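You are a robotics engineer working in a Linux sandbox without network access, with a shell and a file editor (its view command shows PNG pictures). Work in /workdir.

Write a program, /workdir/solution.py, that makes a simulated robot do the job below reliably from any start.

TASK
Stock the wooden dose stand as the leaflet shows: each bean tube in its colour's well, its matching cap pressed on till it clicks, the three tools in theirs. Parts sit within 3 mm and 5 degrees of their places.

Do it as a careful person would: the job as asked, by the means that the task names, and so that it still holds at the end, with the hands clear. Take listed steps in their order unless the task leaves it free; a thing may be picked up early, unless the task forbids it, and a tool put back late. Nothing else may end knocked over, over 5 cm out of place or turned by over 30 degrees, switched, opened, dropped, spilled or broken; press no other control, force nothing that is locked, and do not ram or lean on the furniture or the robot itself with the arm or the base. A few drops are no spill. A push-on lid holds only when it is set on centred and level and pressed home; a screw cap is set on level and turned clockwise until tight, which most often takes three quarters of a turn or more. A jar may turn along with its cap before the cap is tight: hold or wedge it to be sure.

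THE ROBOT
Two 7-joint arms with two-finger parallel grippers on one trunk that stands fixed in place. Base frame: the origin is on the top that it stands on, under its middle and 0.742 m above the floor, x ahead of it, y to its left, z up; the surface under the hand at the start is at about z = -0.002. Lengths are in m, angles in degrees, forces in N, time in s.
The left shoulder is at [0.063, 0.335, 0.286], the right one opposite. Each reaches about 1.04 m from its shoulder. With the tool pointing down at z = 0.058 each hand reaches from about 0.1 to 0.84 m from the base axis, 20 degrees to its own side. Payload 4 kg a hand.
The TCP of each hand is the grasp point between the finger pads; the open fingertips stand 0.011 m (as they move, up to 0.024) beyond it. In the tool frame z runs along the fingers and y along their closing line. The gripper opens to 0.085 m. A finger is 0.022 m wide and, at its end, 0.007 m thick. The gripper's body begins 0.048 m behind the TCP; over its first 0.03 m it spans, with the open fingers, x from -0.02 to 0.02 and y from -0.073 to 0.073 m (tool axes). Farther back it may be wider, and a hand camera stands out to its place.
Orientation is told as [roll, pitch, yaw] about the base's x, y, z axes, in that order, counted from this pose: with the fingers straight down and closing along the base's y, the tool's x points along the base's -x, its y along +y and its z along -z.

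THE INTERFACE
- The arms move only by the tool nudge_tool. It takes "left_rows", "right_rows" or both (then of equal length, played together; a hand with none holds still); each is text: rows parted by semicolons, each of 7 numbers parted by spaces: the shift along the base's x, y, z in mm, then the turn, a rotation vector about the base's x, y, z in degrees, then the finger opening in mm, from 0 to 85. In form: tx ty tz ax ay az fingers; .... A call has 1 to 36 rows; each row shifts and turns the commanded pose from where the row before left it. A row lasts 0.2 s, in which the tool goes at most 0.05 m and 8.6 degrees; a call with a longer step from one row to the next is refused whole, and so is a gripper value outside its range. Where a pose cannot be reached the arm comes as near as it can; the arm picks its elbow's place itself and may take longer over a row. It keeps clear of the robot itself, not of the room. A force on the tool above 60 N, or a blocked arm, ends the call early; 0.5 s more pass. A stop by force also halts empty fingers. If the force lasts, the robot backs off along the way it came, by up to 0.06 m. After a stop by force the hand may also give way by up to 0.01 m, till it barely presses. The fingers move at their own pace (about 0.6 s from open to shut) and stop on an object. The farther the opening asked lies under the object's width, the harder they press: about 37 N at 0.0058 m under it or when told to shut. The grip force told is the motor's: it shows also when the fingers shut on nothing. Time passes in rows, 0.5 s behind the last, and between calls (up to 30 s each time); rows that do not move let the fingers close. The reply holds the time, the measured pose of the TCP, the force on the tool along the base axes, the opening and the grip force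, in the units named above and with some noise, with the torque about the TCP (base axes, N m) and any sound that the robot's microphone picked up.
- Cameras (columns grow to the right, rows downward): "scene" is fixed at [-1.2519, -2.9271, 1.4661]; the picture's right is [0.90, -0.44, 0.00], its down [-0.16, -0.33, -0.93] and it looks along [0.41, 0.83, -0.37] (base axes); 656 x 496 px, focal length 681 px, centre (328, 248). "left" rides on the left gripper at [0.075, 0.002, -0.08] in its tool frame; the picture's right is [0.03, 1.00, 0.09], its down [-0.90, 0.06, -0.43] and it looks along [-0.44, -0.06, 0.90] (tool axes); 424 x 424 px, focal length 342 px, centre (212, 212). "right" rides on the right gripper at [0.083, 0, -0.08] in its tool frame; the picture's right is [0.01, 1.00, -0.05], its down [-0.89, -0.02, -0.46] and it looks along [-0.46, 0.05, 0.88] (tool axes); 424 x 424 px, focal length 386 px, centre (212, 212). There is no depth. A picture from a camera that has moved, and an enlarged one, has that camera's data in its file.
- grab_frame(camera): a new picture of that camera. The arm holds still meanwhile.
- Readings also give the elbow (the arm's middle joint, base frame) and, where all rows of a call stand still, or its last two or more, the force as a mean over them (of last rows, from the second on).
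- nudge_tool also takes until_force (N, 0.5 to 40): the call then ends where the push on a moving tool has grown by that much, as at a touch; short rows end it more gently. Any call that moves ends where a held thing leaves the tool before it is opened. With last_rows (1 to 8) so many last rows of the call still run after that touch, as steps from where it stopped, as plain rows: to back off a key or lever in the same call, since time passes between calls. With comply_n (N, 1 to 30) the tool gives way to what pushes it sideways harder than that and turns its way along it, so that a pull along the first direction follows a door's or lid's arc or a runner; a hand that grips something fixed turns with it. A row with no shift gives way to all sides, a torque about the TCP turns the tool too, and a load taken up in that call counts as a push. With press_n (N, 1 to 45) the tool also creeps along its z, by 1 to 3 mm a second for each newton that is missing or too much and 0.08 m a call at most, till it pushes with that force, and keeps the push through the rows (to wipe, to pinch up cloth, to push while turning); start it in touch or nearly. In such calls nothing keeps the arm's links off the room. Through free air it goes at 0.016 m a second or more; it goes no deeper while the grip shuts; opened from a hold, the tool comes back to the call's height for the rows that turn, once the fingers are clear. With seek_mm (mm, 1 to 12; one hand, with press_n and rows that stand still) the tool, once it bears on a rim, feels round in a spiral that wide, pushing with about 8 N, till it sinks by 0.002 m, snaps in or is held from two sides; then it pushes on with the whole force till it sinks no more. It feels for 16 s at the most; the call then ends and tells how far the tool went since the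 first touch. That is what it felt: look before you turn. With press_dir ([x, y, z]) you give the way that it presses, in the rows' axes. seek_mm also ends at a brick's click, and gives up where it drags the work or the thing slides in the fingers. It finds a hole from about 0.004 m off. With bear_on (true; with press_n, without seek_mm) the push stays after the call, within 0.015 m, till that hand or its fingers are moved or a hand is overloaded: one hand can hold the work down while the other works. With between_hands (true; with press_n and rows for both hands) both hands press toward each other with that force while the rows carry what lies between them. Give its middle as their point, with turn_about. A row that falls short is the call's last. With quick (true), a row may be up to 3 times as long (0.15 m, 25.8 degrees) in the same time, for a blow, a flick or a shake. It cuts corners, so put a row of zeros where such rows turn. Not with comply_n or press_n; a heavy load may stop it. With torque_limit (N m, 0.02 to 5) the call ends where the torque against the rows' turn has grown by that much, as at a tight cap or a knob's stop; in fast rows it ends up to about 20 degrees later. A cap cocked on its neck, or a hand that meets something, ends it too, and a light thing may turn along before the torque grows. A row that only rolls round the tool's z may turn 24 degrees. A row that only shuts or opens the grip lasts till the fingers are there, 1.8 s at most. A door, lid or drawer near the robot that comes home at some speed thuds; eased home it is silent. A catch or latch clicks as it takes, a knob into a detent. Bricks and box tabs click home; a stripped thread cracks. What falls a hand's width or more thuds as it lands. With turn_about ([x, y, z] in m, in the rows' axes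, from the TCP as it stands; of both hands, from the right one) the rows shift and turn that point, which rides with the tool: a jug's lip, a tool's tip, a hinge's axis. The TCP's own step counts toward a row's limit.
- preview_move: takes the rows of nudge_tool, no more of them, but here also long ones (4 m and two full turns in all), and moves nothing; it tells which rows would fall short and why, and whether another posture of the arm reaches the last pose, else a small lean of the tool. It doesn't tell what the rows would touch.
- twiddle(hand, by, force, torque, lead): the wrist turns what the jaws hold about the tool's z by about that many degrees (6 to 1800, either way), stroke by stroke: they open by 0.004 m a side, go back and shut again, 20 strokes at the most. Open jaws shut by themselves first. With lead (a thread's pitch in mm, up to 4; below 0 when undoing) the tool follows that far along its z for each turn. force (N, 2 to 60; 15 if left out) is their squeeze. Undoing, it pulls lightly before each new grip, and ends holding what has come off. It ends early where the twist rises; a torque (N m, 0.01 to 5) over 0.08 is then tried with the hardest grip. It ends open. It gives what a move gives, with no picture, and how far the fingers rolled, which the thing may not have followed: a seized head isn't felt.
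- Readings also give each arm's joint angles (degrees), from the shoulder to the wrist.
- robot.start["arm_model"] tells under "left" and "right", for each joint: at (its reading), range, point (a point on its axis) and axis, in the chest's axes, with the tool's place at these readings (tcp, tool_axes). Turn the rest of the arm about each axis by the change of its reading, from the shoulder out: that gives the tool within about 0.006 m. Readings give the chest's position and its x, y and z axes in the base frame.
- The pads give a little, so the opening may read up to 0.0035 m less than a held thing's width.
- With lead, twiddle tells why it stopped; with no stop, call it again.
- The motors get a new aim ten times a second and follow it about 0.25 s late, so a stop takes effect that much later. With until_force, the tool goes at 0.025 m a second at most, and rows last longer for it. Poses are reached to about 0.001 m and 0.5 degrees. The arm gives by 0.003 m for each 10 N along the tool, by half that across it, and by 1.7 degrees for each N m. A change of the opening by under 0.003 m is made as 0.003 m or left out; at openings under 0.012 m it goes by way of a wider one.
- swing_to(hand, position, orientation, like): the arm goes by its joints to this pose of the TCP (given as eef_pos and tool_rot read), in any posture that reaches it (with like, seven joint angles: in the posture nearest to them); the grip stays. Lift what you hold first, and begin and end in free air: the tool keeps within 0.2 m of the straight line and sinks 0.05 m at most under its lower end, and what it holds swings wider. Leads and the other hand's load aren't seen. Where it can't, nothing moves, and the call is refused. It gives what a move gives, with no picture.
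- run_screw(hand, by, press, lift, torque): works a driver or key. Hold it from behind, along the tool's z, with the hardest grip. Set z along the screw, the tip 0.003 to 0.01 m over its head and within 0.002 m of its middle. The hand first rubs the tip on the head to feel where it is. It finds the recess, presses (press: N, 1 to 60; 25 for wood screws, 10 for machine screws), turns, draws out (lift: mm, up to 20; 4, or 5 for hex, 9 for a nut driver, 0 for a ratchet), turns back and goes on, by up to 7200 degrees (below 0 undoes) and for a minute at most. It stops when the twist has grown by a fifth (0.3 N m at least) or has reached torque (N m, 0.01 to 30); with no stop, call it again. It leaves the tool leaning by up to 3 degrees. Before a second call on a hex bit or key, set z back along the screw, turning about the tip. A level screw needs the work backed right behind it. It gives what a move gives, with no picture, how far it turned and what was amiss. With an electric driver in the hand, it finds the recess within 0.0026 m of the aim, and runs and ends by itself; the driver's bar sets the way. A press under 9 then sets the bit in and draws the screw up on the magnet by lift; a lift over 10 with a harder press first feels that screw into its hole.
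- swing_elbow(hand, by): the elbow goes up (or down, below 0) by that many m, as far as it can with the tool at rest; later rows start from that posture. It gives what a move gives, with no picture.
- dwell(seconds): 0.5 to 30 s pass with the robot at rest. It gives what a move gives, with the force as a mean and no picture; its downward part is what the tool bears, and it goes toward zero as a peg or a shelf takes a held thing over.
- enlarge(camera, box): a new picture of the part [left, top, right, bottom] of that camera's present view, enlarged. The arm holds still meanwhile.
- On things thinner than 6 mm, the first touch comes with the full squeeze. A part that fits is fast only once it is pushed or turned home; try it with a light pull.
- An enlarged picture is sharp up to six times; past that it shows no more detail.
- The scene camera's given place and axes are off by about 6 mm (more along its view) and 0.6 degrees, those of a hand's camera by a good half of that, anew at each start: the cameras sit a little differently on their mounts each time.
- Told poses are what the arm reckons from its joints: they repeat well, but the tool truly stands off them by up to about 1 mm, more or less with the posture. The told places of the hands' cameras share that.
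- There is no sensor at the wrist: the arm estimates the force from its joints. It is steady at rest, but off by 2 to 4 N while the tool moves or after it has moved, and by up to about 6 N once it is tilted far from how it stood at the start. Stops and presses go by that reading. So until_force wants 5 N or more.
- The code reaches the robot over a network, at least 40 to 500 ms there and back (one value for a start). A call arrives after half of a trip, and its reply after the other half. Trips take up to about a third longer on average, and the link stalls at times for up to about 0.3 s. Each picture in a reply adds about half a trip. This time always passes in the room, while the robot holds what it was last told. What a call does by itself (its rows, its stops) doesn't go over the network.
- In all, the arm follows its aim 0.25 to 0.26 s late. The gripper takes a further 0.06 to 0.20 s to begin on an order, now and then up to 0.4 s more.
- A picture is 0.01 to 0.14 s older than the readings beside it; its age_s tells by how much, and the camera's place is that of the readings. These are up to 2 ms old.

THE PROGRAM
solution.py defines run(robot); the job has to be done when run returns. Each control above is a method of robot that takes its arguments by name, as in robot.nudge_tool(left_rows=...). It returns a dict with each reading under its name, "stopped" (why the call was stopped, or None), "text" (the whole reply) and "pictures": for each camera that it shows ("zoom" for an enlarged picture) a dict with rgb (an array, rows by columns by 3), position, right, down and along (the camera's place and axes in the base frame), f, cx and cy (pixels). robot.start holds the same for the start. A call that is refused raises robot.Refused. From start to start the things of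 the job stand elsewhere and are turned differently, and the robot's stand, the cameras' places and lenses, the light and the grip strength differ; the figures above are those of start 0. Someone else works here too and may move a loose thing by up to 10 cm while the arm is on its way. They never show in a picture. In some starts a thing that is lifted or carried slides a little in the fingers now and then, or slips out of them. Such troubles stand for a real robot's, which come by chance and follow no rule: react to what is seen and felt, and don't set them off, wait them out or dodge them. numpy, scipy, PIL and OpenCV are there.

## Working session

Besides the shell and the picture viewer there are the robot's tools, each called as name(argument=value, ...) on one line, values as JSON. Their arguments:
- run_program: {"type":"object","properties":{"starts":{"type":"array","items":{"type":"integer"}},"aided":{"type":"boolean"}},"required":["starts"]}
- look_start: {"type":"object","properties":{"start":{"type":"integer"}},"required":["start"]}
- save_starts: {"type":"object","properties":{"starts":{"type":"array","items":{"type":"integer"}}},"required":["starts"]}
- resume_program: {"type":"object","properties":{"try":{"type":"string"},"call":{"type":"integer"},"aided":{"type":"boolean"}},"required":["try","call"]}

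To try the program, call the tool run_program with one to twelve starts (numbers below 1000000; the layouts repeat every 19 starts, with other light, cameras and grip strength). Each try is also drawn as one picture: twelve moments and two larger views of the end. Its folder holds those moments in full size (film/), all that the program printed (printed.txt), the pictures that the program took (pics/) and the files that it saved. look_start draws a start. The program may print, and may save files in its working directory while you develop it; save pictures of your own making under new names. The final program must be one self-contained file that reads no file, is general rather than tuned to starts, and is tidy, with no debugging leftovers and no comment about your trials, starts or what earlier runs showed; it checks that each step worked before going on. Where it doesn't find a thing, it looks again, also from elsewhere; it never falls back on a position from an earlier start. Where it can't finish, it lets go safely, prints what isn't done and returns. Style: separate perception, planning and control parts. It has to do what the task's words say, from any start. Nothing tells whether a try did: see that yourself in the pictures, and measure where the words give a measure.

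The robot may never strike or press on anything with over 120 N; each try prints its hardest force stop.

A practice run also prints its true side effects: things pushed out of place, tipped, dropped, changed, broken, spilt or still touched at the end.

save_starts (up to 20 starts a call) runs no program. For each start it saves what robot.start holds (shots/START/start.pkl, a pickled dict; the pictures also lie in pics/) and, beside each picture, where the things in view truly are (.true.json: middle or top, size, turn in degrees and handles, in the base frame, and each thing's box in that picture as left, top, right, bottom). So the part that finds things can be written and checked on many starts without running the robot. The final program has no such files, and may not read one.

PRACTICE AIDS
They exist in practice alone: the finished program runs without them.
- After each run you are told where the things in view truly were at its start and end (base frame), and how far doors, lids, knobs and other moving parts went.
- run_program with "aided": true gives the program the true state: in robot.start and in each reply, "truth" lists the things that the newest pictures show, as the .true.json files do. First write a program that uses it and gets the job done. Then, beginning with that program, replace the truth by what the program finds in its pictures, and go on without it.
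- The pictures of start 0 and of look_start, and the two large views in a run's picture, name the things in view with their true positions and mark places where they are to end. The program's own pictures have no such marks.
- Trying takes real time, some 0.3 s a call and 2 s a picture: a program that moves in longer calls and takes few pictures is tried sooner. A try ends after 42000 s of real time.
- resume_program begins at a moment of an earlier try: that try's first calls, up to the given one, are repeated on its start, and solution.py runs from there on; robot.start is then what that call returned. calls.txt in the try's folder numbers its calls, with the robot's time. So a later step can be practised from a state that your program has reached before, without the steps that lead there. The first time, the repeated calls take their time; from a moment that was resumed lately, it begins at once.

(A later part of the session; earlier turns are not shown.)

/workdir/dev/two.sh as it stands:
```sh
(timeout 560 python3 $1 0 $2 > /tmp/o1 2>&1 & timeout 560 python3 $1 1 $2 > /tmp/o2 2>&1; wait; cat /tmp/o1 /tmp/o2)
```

```bash
cd /workdir && grep -h "stand v" runs/016_start33/log.txt | tr -s ' ' | tr '\n' ';'; echo; grep -h "TEXT" runs/016_start33/log.txt | grep -v snap | cut -c1-260 | awk 'NR%4==0' | head -5; python3 dev/sm.py '016*21' 60 mister7 | head -2 | tail -1 | cut -c1-3000; python3 dev/sm.py '016*21' 60 cap2 | head -2 | tail -1 | cut -c500-1600; sh dev/two.sh dev/inhand.py 'SLC=[0.08,25,30,1,1,1]|SLC=[0.06,30,30,1,2,1]'
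```

```text
 stand v95-95 True moved 2.7; stand v98-98 False moved 0.0; stand v99-102 False moved 0.0; stand v99-102 False moved 0.0; stand v104-104 False moved 0.0; stand v105-108 False moved 0.0; stand v105-108 False moved 0.0; stand v110-110 False moved 0.0; stand v111-114 False moved 0.0; stand v111-114 False moved 0.0; stand v122-122 False moved 0.0; stand v123-126 False moved 0.0; stand v123-126 False moved 0.0; stand v128-128 False moved 0.0; stand v129-132 True moved 5.1; stand v134-134 True moved 5.1; stand v139-139 True moved 2.3; stand v140-140 True moved 5.7; stand v144-144 True moved 1.8; stand v145-145 True moved 1.4;
    TEXT ['the left tool went since the first touch: [0.0061, 0.004, 0.0002]'] F [3.3, 0.2, 7.4]
    TEXT ['the left tool went since the first touch: [-0.0056, 0.0039, 0.0002]', 'stopped in row 2 (left hand): it sank and bears again, or is held from two sides; the commanded pose is now the measured one'] F [1.7, -0.5, -1.5]
    TEXT ['the left tool went since the first touch: [-0.0009, -0.0001, 0.0]'] F [0.5, -1.3, 6.9]
    TEXT ['the left tool went since the first touch: [0.0023, 0.0, -0.0166]', 'stopped in row 2 (left hand): it sank and bears again, or is held from two sides; the commanded pose is now the measured one'] F [0.6, -1.8, 0.7]
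complete mister7 / fetch mister7 / approach -> right [-144. -0.] m1.29 o0.036 / follow mister7 v111-111 True 1.28 moved [-1. 0.1 -0.] e [0.6 -0.1 0.4] tilt 0 / insert / approach -> right [-228. -0.] m0.96 o0.026 / load v113 1.16 SLID [4. -0.1 3.6] 4.4deg e [-0.3 -0.7 3.7] tilt 1 / insert / approach -> right [-222. -5.] m1.07 o0.026 / load v114 1.18 SLID [5.1 0.2 1.7] 5.2deg e [-0.8 0.8 6.] tilt 4 / insert / approach -> right [-66. -10.] m0.75 o0.026 / load v115 1.24 SLID [-11.5 0.5 1.8] 6.6deg e [-2.3 5.8 6.9] tilt 9 / lay_over / approach -> right [-180. -3.] m2.60 o0.026 / feel False off [0.3 0.7 1.6] / find v116-119 1.21 mister7@[0.494 -0.34 0.034] ax[-0. -0. 1.] e [-0. -0.2 0.9] tilt 0 0s / fetch mister7 / approach -> right [-30. -0.] m1.25 o0.036 / follow mister7 v120-120 True 1.21 moved [-0.4 0.1 -0.] e [0.4 -0.4 0.9] tilt 0 / insert / TEXT ['heard: thud', 'stopped in row 8 (right hand): the held thing left the tool; the commanded pose is now the measured one'] F [0.5, -1.4, 0.4] / mister: it slipped out of the fingers / search mister7 / find v122-125 1.17 mister7@[0.419 -0.225 0.002] ax[-0.21 -0.98 -0.] e [-0.2 0.1 0.9] tilt 90 3s / find v126-129 1.20 mister7@[0.419 -0.225 0.002] ax[-0.21 -0.98 0.] e [-0.3 0.4 1.5] tilt 90 1s / fetch mister7 / approach -> right [-102. -0.] m0.27 o0.036 / follow mister7 v130-130 True 1.38 moved [-0.2 0.6 0.1] e [-0. -0.2 1.4] tilt 90 [-0.208 -0.978 0.002] / insert / lay_over / approach -> right [-162. 0.] m1.59 o0.026 / feel True off [-0. 0.1 7.1] / find v135-138 1.28 mister7@[0.489 -0.338 0.002] ax[-0.95 -0.3 0.] e [-0.1 0.2 1.5] tilt 90 1s / fetch mister7 / approach -> right [-162. -0.] m0.29 o0.036 / follow mister7 v139-139 True 1.50 moved [0.1 0.4 -0.] e [-0.2 -0.2 1.5] tilt 90 [-0.954 -0.301 0.] / insert / lay_over / approach ->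 right [-180. 0.] m1.60 o0.026 / feel True off [0.9 0.3 7.5] / find v144-147 1.29 mister7@[0.491 -0.343 0.002] ax[-1. -0.01 -0.] e [0.5 -0.4 1.4] tilt 90 1s / fetch mister7 / approach -> right [-180. -0.] m0.30 o0.036 / follow mister7 v148-148 True 1.48 moved [0.4 -0.2 -0.] e [0.1 -0.2 1.4] tilt 90 [-1. -0.007 -0.] / insert / lay_over / approach -> right [-180. 0.] m1.60 o0.026 / feel True off [0.2 -0.2 7.3] / find v153-156 1.26 mister7@[0.491 -0.342 0.002] ax[-1. 0. -0.] e [0.4 0. 1.2] tilt 90 1s / fetch mister7 / approach -> right [-180. -0.] m0.30 o0.036 / follow mister7 v157-157 True 1.48 moved [0.1 0.4 -0.1] e [0.3 -0.4 1.2] tilt 90 [-1. 0.002 -0.001] / insert / lay_over / approach -> right [-180. -0.] m1.60 o0.026 / feel True off [0.4 -0.7 7.7] / find v162-165 1.26 mister7@[0.491 -0.343 0.002] ax[-1. -0. 0.] e [0.2 0.2 1.4] tilt 90 1s / fetch mister7 / approach -> right [-180. -0.] m0.30 o0.036
etch cap2 / approach -> right [-162. -45.] m0.78 o0.053 / follow cap2 v66-66 True 1.10 moved [-0.5 -0.2 -0.3] e [0.4 0.1 1.] tilt 90 [0.951 0.308 -0.005] / insert / approach -> right [-78. 45.] m1.20 o0.043 / load v68 0.96 SLID [0.6 -1. -1.6] 1.0deg e [1.2 0.1 -1.8] tilt 1 / feel True off [0.2 0. 10.9] / follow cap2 v69-69 True 0.95 moved [-0.4 -0.6 0.2] e [0.9 0.1 0.4] tilt 0 / press_home cap2 / approach -> right [-42. -0.] m0.70 o0.000 / feel True off [1. 0.4 5.7] / TEXT ['heard: snap'] F [-0.7, -1.5, 14.9]
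tube   40 none [0.6 0.  0.3 0.2] [1.9 0.  0.8 0.8] slid [1.9 0.  1.8 1.2] [8.9 0.  4.6 5.9] felt [1.5 0.  0.  0.9] [6.  0.  0.1 3. ]
cap    38 none [0.3 0.  0.3 0.2] [0.8 0.  1.5 0.7] slid [2.  0.  2.1 1.9] [4.5 0.  4.4 6.5] felt [0.7 0.  0.  2.2] [2.1 0.  0.1 6.7]
mister 8 none [0.6 0.  0.5 0.4] [1.5 0.  0.8 0.7] slid [1.5 0.  2.9 1.5] [2.8 0.  5.  3.1] felt [0.8 0.  0.  0.9] [2.  0.  0.  1.6]
brush  9 none [0.8 0.  1.7 0.4] [1.5 0.  3.8 0.8] slid [1.3 0.  3.  0.8] [3.  0.  5.5 1.4] felt [3.3 0.  0.1 2.3] [7.5 0.  0.3 5.3]
funnel 9 none [0.6 0.  0.3 0.2] [1.3 0.  0.8 0.7] slid [0.8 0.  1.  0.7] [1.6 0.  2.4 1.3] felt [0.9 0.  0.  0.6] [1.3 0.  0.  1. ]
tube   40 none [0.7 0.  0.4 0.2] [2.2 0.  0.8 0.7] slid [1.4 0.  1.8 0.9] [4.4 0.  4.6 3.3] felt [1.  0.  0.  0.6] [2.1 0.  0.  1.4]
cap    38 none [0.7 0.  1.  0.4] [2.9 0.  3.7 2.3] slid [2.1 0.  2.2 1.8] [5.  0.  4.5 6.5] felt [0.7 0.  0.  2.2] [2.1 0.  0.1 6.7]
mister 8 none [0.3 0.  0.7 0.6] [0.9 0.  1.5 1.5] slid [1.4 0.  2.6 1.1] [2.8 0.  5.  2. ] felt [0.4 0.  0.  0.9] [0.8 0.  0.  1.6]
brush  9 none [0.8 0.  1.9 0.5] [1.2 0.  4.5 0.8] slid [1.3 0.  3.3 0.9] [3.5 0.  5.9 1.6] felt [3.4 0.  0.1 2.3] [7.5 0.  0.3 5.3]
funnel 9 none [0.6 0.  0.4 0. ] [0.8 0.  0.8 0. ] slid [0.6 0.  0.7 0.6] [1.2 0.  1.7 1.3] felt [0.9 0.  0.  0.6] [1.3 0.  0.  1. ]
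```

```bash
cd /workdir && wc -l src/*.py dev/*.py && ls runs | tail -20
```

```text
   196 src/10_geometry.py
   156 src/15_kit.py
   120 src/20_perception.py
   125 src/21_stand.py
    98 src/22_room.py
   264 src/23_parts.py
    16 src/24_clutter.py
   183 src/25_scene.py
   161 src/30_planning.py
   235 src/31_transfer.py
   150 src/40_control.py
   354 src/50_job.py
    20 dev/cal.py
    28 dev/close.py
    13 dev/cmp.py
     6 dev/cover.py
    11 dev/ed.py
    21 dev/elbow_run.py
    25 dev/inhand.py
    39 dev/lib0.py
     7 dev/lite.py
   104 dev/load.py
    63 dev/meas.py
    17 dev/mont.py
   122 dev/phys_run.py
    24 dev/plan2.py
    29 dev/plantest.py
    28 dev/prof.py
     6 dev/room.py
    17 dev/scene_t.py
    15 dev/sheet.py
    10 dev/show.py
    15 dev/sm.py
    14 dev/srch.py
    31 dev/survey_run.py
   111 dev/wrap.py
  2834 total
009_start11
009_start12
009_start14
009_start16
009_start4
009_start5
009_start6
013_start0
014_start20
014_start21
014_start25
014_start28
014_start32
014_start33
014_start34
014_start35
015_start0
016_start20
016_start21
016_start33
```

```bash
cd /workdir && cat src/00*.py src/10_geometry.py src/15_kit.py src/20_perception.py
```

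```text
"""Stock the dose stand with its bean tubes, their caps and the three tools.

The file has five parts: geometry and the shapes of the kit, perception, planning, control, and
the job that ties them together. Lengths are in metres and angles in radians; poses are 4 x 4
matrices in the base frame, and most functions take stacks of them.
"""
import itertools
import re
from contextlib import contextmanager
from dataclasses import dataclass, replace
from functools import cached_property, lru_cache

import cv2
import numpy as np
from scipy import ndimage
from scipy.spatial import cKDTree
from scipy.spatial.transform import Rotation

# ==================================================================================================
# Geometry
# ==================================================================================================

MM = 0.001
DEG = np.pi / 180
UP = np.array([0.0, 0.0, 1.0])
FINGERS_DOWN = np.diag([-1.0, 1.0, -1.0])
HANDS = ("left", "right")


def norm(vectors):
    return np.sqrt(dot(vectors, vectors))


def dot(first, second):
    return np.einsum("...i,...i->...", first, second)


def largest(vectors):
    return np.maximum(np.maximum(vectors[..., 0], vectors[..., 1]), vectors[..., 2])


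def unit(vectors):
    return vectors / np.maximum(norm(vectors), 1e-9)[..., None]


def wrap(angle):
    return (angle + np.pi) % (2 * np.pi) - np.pi


def heading(angle):
    """The level unit vector at this angle from the base's x."""
    return np.stack([np.cos(angle), np.sin(angle), np.zeros_like(angle)], axis=-1)


def bearing(vectors):
    return np.arctan2(vectors[..., 1], vectors[..., 0])


def angle_between(first, second):
    return np.arccos(np.clip(dot(unit(first), unit(second)), -1, 1))


def angle_about(axis, first, second):
    return np.arctan2(dot(np.cross(first, second), axis), dot(first, second))


def circle(axis, count=12):
    """Unit vectors all round an axis."""
    around = heading(np.linspace(0, 2 * np.pi, count, endpoint=False))
    return around[:, :2] @ np.linalg.svd(axis[None])[2][1:]


def lattice(*axes):
    """All combinations of the given values, one to a row."""
    return np.stack(np.meshgrid(*axes, indexing="ij"), axis=-1).reshape(-1, len(axes))


def frame(rotation=np.eye(3), position=(0.0, 0.0, 0.0)):
    position = np.asarray(position, float)
    pose = np.zeros(np.broadcast_shapes(rotation.shape[:-2], position.shape[:-1]) + (4, 4))
    pose[..., :3, :3] = rotation
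    pose[..., :3, 3] = position
    pose[..., 3, 3] = 1
    return pose


def turned(yaw, pitch=0.0):
    """The rotation by a pitch about y and then a yaw about z."""
    yaw, pitch = np.broadcast_arrays(yaw, pitch)
    angles = np.stack([pitch, yaw], axis=-1).reshape(-1, 2)
    return Rotation.from_euler("yz", angles).as_matrix().reshape(yaw.shape + (3, 3))


def tool_pose(position, yaw, tilt=0.0):
    """A tool pose with a level closing line; the camera looks along the heading of the yaw."""
    return frame(turned(yaw, tilt) @ FINGERS_DOWN, position)


def yaw_and_tilt(pose):
    yaw = bearing(pose[..., :3, 1]) - np.pi / 2
    fingers = pose[..., :3, 2]
    return yaw, np.arctan2(-dot(fingers, heading(yaw)), -fingers[..., 2])


def shifted(pose, shift):
    return frame(position=shift) @ pose


def transform(pose, points):
    return points @ np.swapaxes(pose[..., :3, :3], -1, -2) + pose[..., None, :3, 3]


def rotation_between(start, end):
    """The rotation vector, in base axes, that turns one pose into the other."""
    return Rotation.from_matrix(end[:3, :3] @ start[:3, :3].T).as_rotvec()


@dataclass(eq=False)
class Rod:
    """A solid cylinder between two points."""
    start: np.ndarray
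    end: np.ndarray
    radius: float

    def distance(self, points):
        axis = unit(self.end - self.start)
        offset = points - (self.start + self.end) / 2
        along = offset @ axis
        across = np.sqrt(np.maximum(dot(offset, offset) - along ** 2, 0)) - self.radius
        beyond = np.abs(along) - norm(self.end - self.start) / 2
        return (np.hypot(np.maximum(across, 0), np.maximum(beyond, 0))
                + np.minimum(np.maximum(across, beyond), 0))

    def points(self):
        """Points on both rims."""
        rim = self.radius * circle(self.end - self.start)
        return np.vstack([self.start + rim, self.end + rim])


@dataclass(eq=False)
class Block:
    """A solid box between two corners, given in the frame of its pose."""
    pose: np.ndarray
    low: tuple
    high: tuple

    def distance(self, points):
        local = (points - self.pose[:3, 3]) @ self.pose[:3, :3]
        beyond = np.maximum(np.subtract(self.low, local), np.subtract(local, self.high))
        return norm(np.maximum(beyond, 0)) + np.minimum(largest(beyond), 0)

    def points(self, step=np.inf):
        """Points on the surface, at most this far apart; by default the corners."""
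        counts = np.maximum(np.ceil(np.subtract(self.high, self.low) / step), 1).astype(int)
        share = lattice(*(np.linspace(0, 1, count + 1) for count in counts))
        share = share[((share == 0) | (share == 1)).any(axis=1)]
        return transform(self.pose, self.low + share * np.subtract(self.high, self.low))


class Cloud:
    """Things of unknown shape, as the points that they fill."""

    def __init__(self, points, radius):
        self.tree = cKDTree(points)
        self.radius = radius

    def distance(self, points):
        return self.tree.query(points, distance_upper_bound=0.12)[0] - self.radius

    def without(self, solid):
        return Cloud(self.tree.data[solid.distance(self.tree.data) > 0.02], self.radius)


def finger_reach(opening):
    """How far the fingertips stand beyond the TCP; they swing forward on links as they shut."""
    return np.sqrt(0.0571 ** 2 - (opening / 2 - 0.0049) ** 2) - 0.0327


def finger_blocks(opening):
    """The pads, finger ends and links of both fingers, in the tool frame."""
    tip, pad = finger_reach(opening), opening / 2
    knuckle, root = np.array([0, pad + 0.031, tip - 0.045]), np.array([0, 0.070, -0.070])
    link = unit(root - knuckle)
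    link_pose = frame(np.column_stack([[1, 0, 0], link, np.cross([1, 0, 0], link)]), knuckle)
    blocks = []
    for side in (frame(), frame(turned(np.pi))):
        blocks += [
            Block(side, (-0.011, pad, tip - 0.007), (0.011, pad + 0.0075, tip)),
            Block(side, (-0.0115, pad, tip - 0.040), (0.0115, pad + 0.0145, tip - 0.007)),
            Block(side, (-0.018, pad, tip - 0.060), (0.018, pad + 0.013, tip - 0.039)),
            Block(side, (-0.0135, pad, tip - 0.055), (0.0135, pad + 0.027, tip - 0.041)),
            Block(side @ link_pose, (-0.0135, 0, -0.014), (0.0135, norm(root - knuckle), 0)),
        ]
    return blocks


# ==================================================================================================
# The kit, at its nominal size; the true size is measured on the stand
# ==================================================================================================

# The materials that parts are known by, the most telling first, and how much of each shows clearly.
CUE_LEVELS = {"label": 0.5, "plastic": 0.85, "black": 0.9, "beans": 0.85, "wood": 0.5, "metal": 0.95}


@dataclass(frozen=True)
class Shape:
    """A kind of round part."""
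    name: str
    sections: tuple       # each: material, bottom, top, lower radius, upper radius, in mm
    grip_height: float    # where it is pinched
    grip_depth: float     # how far the fingertips reach past that point
    seat_height: float    # where its foot ends up, from the stand's top
    seat_depth: float     # how far it slides into its seat
    clear_score: float    # what it scores in pictures that show it well

    @cached_property
    def profile(self):
        return np.array([section[1:] for section in self.sections]) * MM

    @cached_property
    def materials(self):
        return [section[0] for section in self.sections]

    @cached_property
    def cues(self):
        return [material for material in CUE_LEVELS if material in self.materials]

    @cached_property
    def cue_height(self):
        return self.profile[self.materials.index(self.cues[0]), :2].mean()

    @cached_property
    def height(self):
        return self.profile[:, 1].max()

    @cached_property
    def radius(self):
        return self.profile[:, 2:].max()

    def radius_at(self, height):
        return max(np.interp(height, row[:2], row[2:], 0, 0) for row in self.profile)


TUBE = Shape("tube", (("glass", 0, 46.7, 13.2, 13.3), ("beans", 4, 46.7, 10.7, 10.7),
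                      ("label", 46.7, 72.1, 13.5, 13.5), ("beans", 72.1, 90.5, 10.8, 10.8),
                      ("glass", 72.1, 100.4, 13.4, 13.0)), 0.083, 0.014, -0.028, 0.028, 0.64)
CAP = Shape("cap", (("plastic", 0, 16.1, 16.7, 15.8),), 0.009, 0.007, 0.062, 0.0095, 0.78)
MISTER = Shape("mister", (("metal", 0, 56.7, 8.55, 8.55), ("metal", 56.7, 67.3, 7.25, 7.2),
                          ("black", 67.3, 79.8, 5.6, 5.35)), 0.051, 0.005, -0.0265, 0.0265, 0.5)
BRUSH = Shape("brush", (("wood", 0, 68.7, 6.1, 6.1), ("metal", 68.7, 80.1, 6.5, 6.3),
                        ("black", 80.1, 105.2, 6.0, 8.2)), 0.075, 0.012, -0.0265, 0.0265, 0.54)
FUNNEL = Shape("funnel", (("metal", 0, 20.7, 11.05, 11.05), ("metal", 20.7, 35.7, 11.05, 23.8),
                          ("metal", 35.7, 47.5, 23.8, 23.8), ("hollow", 0, 20.7, 9.3, 9.3),
                          ("hollow", 20.7, 36.6, 9.3, 22.1), ("hollow", 36.6, 47.5, 22.1, 22.1)),
               0.042, 0.007, -0.017, 0.017, 0.7)
CAP_BORE = 0.0135

COLOURS = ("red", "orange", "yellow", "green", "blue", "purple", "white")
WHITE = COLOURS.index("white")

# The leaflet's steps, as shape and well: each row's tubes and then their caps, at last the tools.
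STEPS = ([(shape, well) for row in (range(5), (5, 6)) for shape in (TUBE, CAP) for well in row]
         + [(FUNNEL, 9), (BRUSH, 8), (MISTER, 7)])

STAND_HEIGHT = 0.0412
STAND_CORNERS = np.array([[-0.073, -0.1435, -STAND_HEIGHT], [0.061, 0.1435, 0.0]])
WELLS = lattice([0.03155, -0.03155], 0.0545 * np.arange(2, -3, -1), [0.0])
WELL_RADII = np.array([14.0] * 7 + [9.05, 6.6, 11.45]) * MM
RING_RADIUS = 0.0206


@dataclass
class Stand:
    """The dose stand: the middle of its top, with x toward the back row."""
    pose: np.ndarray
    scale: float = 1.0

    @property
    def wells(self):
        return transform(self.pose, WELLS * self.scale)

    @property
    def rings(self):
        """Points on the coloured ring round each tube's well."""
        return self.wells[:len(COLOURS), None] + 0.85 * RING_RADIUS * self.scale * circle(UP, 18)

    @property
    def table_height(self):
        return self.pose[2, 3] - STAND_HEIGHT * self.scale

    @property
    def block(self):
        return Block(self.pose, *STAND_CORNERS * self.scale)

    def seat(self, shape, well):
        """The part as it is to stand in the end."""
        foot = self.wells[well] + shape.seat_height * self.scale * UP
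        return Part(shape, self.scale, foot, UP, well)


@dataclass(eq=False)
class Part:
    """A part where it was last seen: the middle of its foot, and its axis from foot to top."""
    shape: Shape
    scale: float
    foot: np.ndarray
    axis: np.ndarray
    well: int

    def __getitem__(self, index):
        return replace(self, foot=self.foot[index], axis=self.axis[index])

    def at(self, height):
        """The point on the axis at this nominal height."""
        return self.foot + height * self.scale * self.axis

    @property
    def step(self):
        return self.shape, self.well

    @property
    def grip(self):
        return self.at(self.shape.grip_height)

    @property
    def middle(self):
        return self.at(self.shape.height / 2)

    @property
    def top(self):
        return self.at(self.shape.height)

    @property
    def radius(self):
        return self.shape.radius * self.scale

    @property
    def rod(self):
        return Rod(self.foot, self.top, self.radius)

    @property
    def on_end(self):
        return abs(self.axis[2]) > np.cos(7 * DEG)

    def moved(self, pose):
        return replace(self, foot=pose[:3, :3] @ self.foot + pose[:3, 3],
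                       axis=pose[:3, :3] @ self.axis)

    def distance_to(self, other):
        return np.maximum(norm(self.foot - other.foot), norm(self.top - other.top))


# ==================================================================================================
# Perception
# ==================================================================================================

def sample(image, pixels):
    """The image's values at these pixels, interpolated; zero outside of it."""
    flat = pixels.reshape(-1, 2).astype(np.float32)
    padded = np.vstack([flat, np.zeros((1024 - len(flat) % 1024, 2), np.float32)])
    values = cv2.remap(image, padded.reshape(-1, 1024, 2), None, cv2.INTER_LINEAR)
    values = values.reshape((-1,) + image.shape[2:])[:len(flat)]
    return values.reshape(pixels.shape[:-1] + image.shape[2:])


def blur(image, sigma):
    return cv2.GaussianBlur(image, (0, 0), sigma)


def ramp(values, low, high):
    """Zero at low, one at high, and level beyond them."""
    return np.clip((values - low) / (high - low), 0, 1)


def camera_pose(picture):
    axes = np.column_stack([picture["right"], picture["down"], picture["along"]])
    return frame(Rotation.from_matrix(axes).as_matrix(), picture["position"])


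class View:
    """A picture from a hand's camera, and where the camera was."""

    def __init__(self, picture, hand, mount, opening):
        self.hand = hand
        self.rgb = np.asarray(picture["rgb"], np.float32)
        self.focal = picture["f"]
        self.centre = np.array([picture["cx"], picture["cy"]]) - 0.5
        self.told = self.pose = camera_pose(picture)
        self.edge_fields = {}
        self.open = np.zeros(self.rgb.shape[:2], np.float32)
        self.open[3:-3, 3:-3] = 1
        tool = self.told @ np.linalg.inv(mount)
        self.open *= 1 - self.silhouette(replace(block, pose=tool @ block.pose)
                                         for block in finger_blocks(opening))

    @property
    def eye(self):
        return self.pose[:3, 3]

    @cached_property
    def smooth(self):
        return blur(self.rgb, 0.8)

    @cached_property
    def shade(self):
        """The brightness of each pixel against that of the bright things around it."""
        grey = self.smooth.mean(axis=-1)
        size = 0.15 * self.focal / max(self.eye[2] - 0.05, 0.15)
        around = ndimage.percentile_filter(grey[6::12, 6::12], 80, size=int(size / 12))
        return grey / (cv2.resize(blur(around, 1), grey.shape[::-1]) + 1)

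    @cached_property
    def gradients(self):
        tones = np.log(self.smooth + 25)
        return [cv2.Sobel(tones, -1, *order, scale=1 / 8) for order in ((1, 0), (0, 1))]

    def silhouette(self, solids):
        image = np.zeros(self.rgb.shape[:2], np.float32)
        for solid in solids:
            corners = self.project(solid.points()).astype(np.int32)
            cv2.fillConvexPoly(image, cv2.convexHull(corners), 1)
        return image

    def project(self, points):
        local = (points - self.eye) @ self.pose[:3, :3]
        return self.centre + self.focal * local[..., :2] / np.maximum(local[..., 2:], 0.01)

    def pixel_size(self, point):
        return max((point - self.eye) @ self.pose[:3, 2], 0.01) / self.focal

    def shows(self, points):
        return sample(self.open, self.project(points)) > 0.99

    def colours(self, points):
        return sample(self.rgb, self.project(points))

    def edge_field(self, reach):
        """At each pixel the doubled direction of the edge within reach, as long as it is distinct."""
        if reach not in self.edge_fields:
            gx, gy = self.gradients
            xx, xy, yy = (blur(dot(a, b), reach) for a, b in ((gx, gx), (gx, gy), (gy, gy)))
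            floor = 0.012 ** 2 + 3 * np.quantile(xx + yy, 0.3)
            self.edge_fields[reach] = np.dstack([yy - xx, -2 * xy]) / (xx + yy + floor)[..., None]
        return self.edge_fields[reach]

    def edge_support(self, points, tangents, reach=1):
        """From -1 to 1: how well an edge runs along each tangent."""
        pixels = self.project(points)
        u, v = np.moveaxis(self.project(points + MM * tangents) - pixels, -1, 0)
        cosine, sine = np.moveaxis(sample(self.edge_field(reach), pixels), -1, 0)
        return (cosine * (u * u - v * v) + sine * 2 * u * v) / (u * u + v * v + 1e-9)

    def edge_offsets(self, points, tangents, window):
        """The direction across each expected edge, how far off it is seen, and how distinctly."""
        across = unit(np.cross(tangents, points - self.eye))
        pixel = self.pixel_size(points.mean(axis=0))
        steps = np.linspace(-1, 1, 41) * max(window, 2.5 * pixel)
        lines = points[:, None] + steps[:, None] * across[:, None]
        values = sum(self.colours(lines + slide * pixel * tangents[:, None])
                     for slide in (-2, -1, 0, 1, 2)) / 5
        sigma = max(1.0, 0.8 * pixel / (steps[1] - steps[0]))
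        slopes = ndimage.gaussian_filter1d(values, sigma, 1, order=1, mode="nearest")
        slope = norm(slopes / (values.mean(axis=1, keepdims=True) + 25))
        contrast = slope * max(sigma, 1.4 * pixel / (steps[1] - steps[0])) * 2.5
        peaks = slope == ndimage.maximum_filter1d(slope, 3, 1)
        peaks[:, [0, 1, -2, -1]] = False
        merit = peaks * contrast / (contrast + 0.25) * np.exp(-(steps / steps[-1]) ** 2)
        best, rows = merit.argmax(axis=1), np.arange(len(points))
        distinct = ramp(contrast[rows, best], 0.03, 0.3) * peaks[rows, best]
        return across, steps[best], distinct * self.shows(lines[rows, best])

cat: 'src/00*.py': No such file or directory
```

```bash
cd /workdir && cat src/50_job.py
```

```text
# ==================================================================================================
# The job
# ==================================================================================================

# Stations of the left arm, in its coordinates; the right arm mirrors them.
READY = (-27, 0.30, 0.39, 117, 0)
PARK = (-16, 0.30, 0.65, 180, 40)
OUTLOOKS = ((-16, 0.30, 0.595, 180, 17), (-17, 0.41, 0.42, 107, 8), (-52, 0.29, 0.42, 142, 3),
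            (-24, 0.30, 0.42, 204, 5), (-31, 0.37, 0.42, 296, 8))
# The yaw and the tilt of the left hand for close pictures of the stand.
STAND_SIGHTS = ((270, 0), (180, -15), (90, 15), (0, 0))
SEARCH_SPOTS = lattice((0.1, 0.33, 0.56), (-0.4, -0.15, 0.1, 0.35), (0.0,))
ACTIONS_PER_STEP = 40


class Crew:
    """The two arms at the table: one moves and looks while the other waits out of its way."""

    def __init__(self, robot):
        self.link = Link(robot)
        self.arms = [Arm(self.link, hand) for hand in HANDS]
        self.active = self.arms[0]
        self.scene = None

    def explore(self):
        """Gets to know the table from high above it, and the cameras' errors from the stand."""
        for arm in reversed(self.arms):
            arm.rise(max(READY[2] - arm.aim[2, 3], 0))
            self.fly(arm, arm.reach.station(*READY))
            self.fly(arm, arm.reach.station(*PARK))
        posts = [*MAST, *(solid for arm in self.arms for solid in arm.reach.column)]
        for _ in range(3):
            far = self.tour()
            stand = find_stand(far)
            if stand is None:
                continue
            close, tops = zip(*(self.measure_stand(arm, stand) for arm in self.arms))
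            if None in tops or np.ptp(tops) > 3 * MM:
                continue
            views = [*far, *itertools.chain(*close)]
            stand.pose[2, 3] = np.mean(tops)
            stand, errors = calibrate(views, stand)
            scene = Scene(far, stand, posts)
            if all(scene.palette.confirms(stand, group, []) for group in close):
                for arm in self.arms:
                    arm.camera_error = errors[arm.name]
                scene.survey(views)
                self.scene = scene
                return
        raise Setback("the dose stand was not found")

    @staticmethod
    def fly(arm, goal):
        """Moves straight to coordinates high over the things on the table."""
        arm.travel([arm.coordinates, goal])
        arm.raise_elbow()

    def tour(self):
        """Views of the whole table; both arms begin and end parked."""
        views = []
        for arm in self.arms:
            for station in OUTLOOKS:
                self.fly(arm, arm.reach.station(*station))
                views.append(arm.look())
            self.fly(arm, arm.reach.station(*PARK))
        return views

    def measure_stand(self, arm, stand):
        """Close views of the stand, and the height of its top as the shut fingertips feel it."""
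        side, views = np.sign(arm.reach.foot[1]), []
        for yaw, tilt in np.array(STAND_SIGHTS) * DEG:
            pose = tool_pose(stand.pose[:3, 3] + (-0.015, 0, 0.2), side * yaw, tilt)
            self.fly(arm, arm.reach.coordinates(pose))
            views.append(arm.look())
        touch = tool_pose(stand.wells[7:9].mean(axis=0) + finger_reach(0) * UP, np.pi)
        arm.opening = 0.0
        self.fly(arm, arm.reach.coordinates(shifted(touch, 0.18 * UP)))
        arm.slide(shifted(touch, 0.09 * UP))
        felt = arm.feel(shifted(touch, 0.02 * UP), 5 * MM) or arm.feel(shifted(touch, -0.02 * UP))
        arm.rest()
        top = arm.pose[2, 3] - finger_reach(0) if felt else None
        arm.slide(shifted(touch, 0.18 * UP), ROW_SHIFT)
        arm.opening = FULL_OPENING
        self.fly(arm, arm.reach.station(*PARK))
        return views, top

    def planner(self, arm, *but):
        other = self.arms[1 - self.arms.index(arm)].reach
        parked = other.body(other.pose(other.station(*PARK)))
        return Planner(arm.reach, [*self.scene.obstacles(*but), *parked], self.scene.floor)

    def go(self, arm, pose, opening=FULL_OPENING):
        """Brings an arm to a pose, and empty fingers to an opening; False if no way is clear."""
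        narrow = min(arm.opening, opening)
        hull = hand_hull(round(arm.width if arm.load else narrow, 3))
        hull = hull + part_hull(arm.load) if arm.load else hull
        corners = self.planner(arm).route(arm.coordinates, arm.reach.coordinates(pose), hull)
        if corners is None or not (arm is self.active or self.park()):
            return False
        self.active, arm.opening = arm, narrow
        arm.travel(corners)
        if not arm.load and opening > narrow:
            arm.set_fingers(opening)
        return True

    def park(self):
        reach = self.active.reach
        return self.go(self.active, reach.pose(reach.station(*PARK)))

    def approach(self, options):
        """Brings an arm over the best of these pairs of arm and contact that it has a way to."""
        def merit(option):
            arm, contact = option
            turn = abs(arm.reach.coordinates(contact.pose)[3] - arm.coordinates[3])
            return contact.merit + 0.25 * (arm is self.active) - 0.04 * turn

        while options:
            arm, best = max(options, key=merit)
            if self.go(arm, best.above, best.opening):
                return best
            options = [(other, contact) for other, contact in options if other is not arm
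                       or norm(rotation_between(contact.pose, best.pose)) > 40 * DEG]
        return None

    def look_around(self, point, distance):
        """Views of a point from several sides, by the nearer arm unless one holds a part."""
        arms = sorted(self.arms, key=lambda arm: norm(point - arm.reach.foot)
                      - 0.25 * (arm is self.active))
        views = []
        for arm in [self.active] if self.active.load else arms:
            if len(views) < 3:
                lookouts = self.planner(arm).lookouts(point, arm.mount, distance)
                views += [arm.look() for pose in lookouts if self.go(arm, pose)]
        return views


class Job:
    """Works through the leaflet's steps, each time with the action that is due next."""

    def __init__(self, crew):
        self.crew = crew
        self.scene = crew.scene
        self.random = np.random.default_rng(0)
        self.setbacks = 0

    def complete(self, step):
        """Works on a step till its part sits in its place; False if that does not come about."""
        link, self.setbacks = self.crew.link, 0
        link.heard_click = False
        for _ in range(ACTIONS_PER_STEP):
            try:
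                if self.crew.active.load:
                    self.deliver(step)
                elif step not in self.scene.parts:
                    if not self.search(step):
                        return False
                elif not self.scene.is_seated(step):
                    if not (self.fetch(step) or self.make_room(step)):
                        raise Setback("there is no way to take it")
                elif step[0] is CAP and not link.heard_click:
                    self.press_home(step)
                else:
                    return True
            except Setback as setback:
                print(f"{step_name(step)}: {setback}")
                self.setbacks += 1
                self.scene.forget(step)
        return False

    def search(self, step):
        """Looks for a part where it was last, then all over the table, then closer everywhere."""
        crew, scene = self.crew, self.scene
        last = scene.last_places.get(step, scene.stand.pose[:3, 3]) * (1, 1, 0)
        scene.update(crew.look_around(last, 0.4), CLEAR)
        if step not in scene.parts and crew.park():
            scene.survey(crew.tour())
        for spot in sorted(SEARCH_SPOTS, key=lambda spot: norm(spot - last)):
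            if step not in scene.parts:
                scene.update(crew.look_around(spot, 0.33), LIKELY)
        if step not in scene.parts:
            return False
        if not scene.is_seated(step):
            scene.examine(step, crew.look_around(scene.parts[step].middle, 0.26))
        return True

    def options(self, plan, step):
        """What a planner's method offers for a part, by either arm. After setbacks chance has a
        say, so that the same mistake is not made over and over."""
        part, seat = self.scene.parts[step], self.scene.stand.seat(*step)
        spread = 0.05 * min(max(self.setbacks - 1, 0), 4)
        return [(arm, replace(contact, merit=self.random.normal(contact.merit, spread)))
                for arm in self.crew.arms for contact in plan(self.crew.planner(arm, step), part, seat)]

    def fetch(self, step):
        """Takes a part up, unless it turns out to lie elsewhere; False if there is no way to it."""
        planned = self.scene.parts[step]
        pick = self.crew.approach(self.options(Planner.picks, step))
        if pick is None:
            return False
        arm = self.crew.active
        if not self.scene.follow(step, [arm.look()]):
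            raise Setback("it is not where it was")
        if self.scene.parts[step].distance_to(planned) > 3 * MM:
            return True
        goal = carried_along(pick.pose, planned, self.scene.parts[step])
        arm.slide(shifted(goal, pick.rise * UP))
        if arm.feel(goal, 5 * MM) and arm.pose[2, 3] > goal[2, 3] + 2 * MM:
            arm.slide(pick.above)
            raise Setback("the hand met something on its way down")
        part = fit_part(self.scene.parts[step], [arm.look()], RESTING / 3, self.scene.solids(step),
                        window=2 * MM)
        arm.slide(carried_along(pick.pose, planned, part))
        arm.set_fingers(0.0)
        if not part.radius < arm.width < 2 * part.radius + 3 * MM:
            arm.set_fingers(pick.opening)
            arm.slide(pick.above)
            raise Setback("the fingers did not close on it")
        arm.load = pinched(part, arm.pose)
        with self.carrying(arm):
            arm.rise(pick.rise)
        return True

    @contextmanager
    def carrying(self, arm):
        """Keeps the scene told of what an arm holds, and of where the part left the fingers."""
        step = self.scene.held = arm.load.step
        self.scene.parts.pop(step, None)
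        try:
            yield
        finally:
            self.scene.last_places[step] = arm.pose[:3, 3]
            self.scene.held = step if arm.load else None

    def make_room(self, step):
        """Draws a wedged part out under a fingertip, or else takes a loose neighbour away."""
        drag = self.crew.approach(self.options(Planner.drags, step))
        part, arm = self.scene.parts[step], self.crew.active
        if drag is None:
            gaps = {other: part.rod.distance(part_hull(neighbour).centres).min()
                    for other, neighbour in self.scene.parts.items()
                    if other != step and not self.scene.is_seated(other)}
            return any(self.fetch(other) for other in sorted(gaps, key=gaps.get) if gaps[other] < 0.06)
        if not arm.feel(shifted(drag.pose, -4 * MM * UP)):
            arm.slide(drag.above)
            raise Setback("the fingertips did not find it")
        arm.rise(-MM)
        arm.slide(shifted(arm.aim, drag.stroke), 3 * MM)
        arm.rise(0.05)
        self.scene.parts[step] = replace(part, foot=part.foot + drag.stroke / 2)
        self.scene.examine(step, self.crew.look_around(part.middle + drag.stroke, 0.26))
        return True

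    def deliver(self, step):
        """Puts the held part into its seat, or else down where it can be taken in a better way."""
        arm = self.crew.active
        with self.carrying(arm):
            if arm.load.step != step or not any(self.insert(arm) for _ in range(3)):
                self.lay_over(arm)

    def hover(self, arm):
        """Brings the held part over its seat; the setting that is meant, or None."""
        planner = self.crew.planner(arm, (TUBE, arm.load.well))
        settings = planner.settings(arm.load, self.scene.stand.seat(*arm.load.step))
        return self.crew.approach([(arm, setting) for setting in settings])

    def insert(self, arm):
        """Lowers the held part into its seat and lets go; False if it does not go in."""
        scene, setting = self.scene, self.hover(arm)
        view = arm.look()
        if setting and not scene.follow_stand([view], [arm.load.moved(arm.pose).rod]):
            scene.update(self.crew.look_around(scene.stand.pose[:3, 3], 0.4), CLEAR)
            setting, view = self.hover(arm), arm.look()
        if setting is None:
            return False
        arm.load = scene.follow_load(arm.load, view, arm.pose)
        seat, depth = scene.stand.seat(*arm.load.step), arm.load.shape.seat_depth
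        goal = setting_poses(arm.load, seat.foot, yaw_and_tilt(setting.pose)[0])
        if norm(rotation_between(goal, setting.pose)) > 4 * DEG:
            return False
        for _ in range(2):
            arm.slide(shifted(goal, (depth + 6 * MM) * UP))
            arm.rest()

        def has_entered():
            return arm.pose[2, 3] - goal[2, 3] < max(depth / 2, depth - 9 * MM)

        arm.feel(shifted(goal, -8 * MM * UP), 3 * MM)
        if not has_entered():
            arm.seek()
        if not has_entered():
            arm.slide(shifted(goal, setting.rise * UP))
            return False
        self.let_go(arm, setting, seat)
        if not (scene.follow(seat.step, [arm.look()]) and scene.is_seated(seat.step)):
            raise Setback("it is not seen in its seat")
        return True

    def lay_over(self, arm):
        seat = self.scene.stand.seat(*arm.load.step)
        layovers = self.crew.planner(arm).layovers(arm.load, seat)
        layover = self.crew.approach([(arm, layover) for layover in layovers])
        if layover is None:
            raise Setback("there is no free spot to put it on")
        arm.feel(shifted(layover.pose, -8 * MM * UP))
        part = arm.load.moved(arm.pose)
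        self.let_go(arm, layover, part)
        self.scene.examine(part.step, self.crew.look_around(part.middle, 0.26))

    def let_go(self, arm, contact, part):
        """Opens the fingers from a part that now rests there, and lifts them clear of it."""
        arm.load, self.scene.parts[part.step] = None, part
        arm.set_fingers(contact.opening)
        arm.rise(clearing_rise(part, arm.pose))

    def press_home(self, step):
        """Presses a cap down with the shut fingertips till it clicks."""
        cap, arm = self.scene.stand.seat(*step), self.crew.active
        poses = tool_pose(cap.top + finger_reach(0) * UP, YAWS)
        presses = self.crew.planner(arm, step).rate(poses, 0.0, 0.015)
        press = self.crew.approach([(arm, press) for press in presses])
        if press is None:
            raise Setback("there is no way to press it")
        if arm.feel(shifted(press.pose, -5 * MM * UP)) and arm.pose[2, 3] < press.pose[2, 3] + 5 * MM:
            arm.press_till_click()
        arm.rise(0.04)
        if not self.crew.link.heard_click:
            raise Setback("it did not click")

    def finish(self):
        """Puts down whatever is still held, and takes the hand away."""
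        if self.crew.active.load:
            self.lay_over(self.crew.active)
        self.crew.park()


def step_name(step):
    shape, well = step
    return f"{COLOURS[well]} {shape.name}" if well < len(COLOURS) else shape.name


def run(robot):
    undone = list(STEPS)
    try:
        crew = Crew(robot)
        crew.explore()
        job = Job(crew)
        for step in STEPS * 2:
            due = step in undone and not (step[0] is CAP and (TUBE, step[1]) in undone)
            if due and job.complete(step):
                undone.remove(step)
        job.finish()
    except Setback as setback:
        print(f"Stopped: {setback}")
    print("Not done: " + ", ".join(map(step_name, undone)) if undone else "The stand is stocked.")
```

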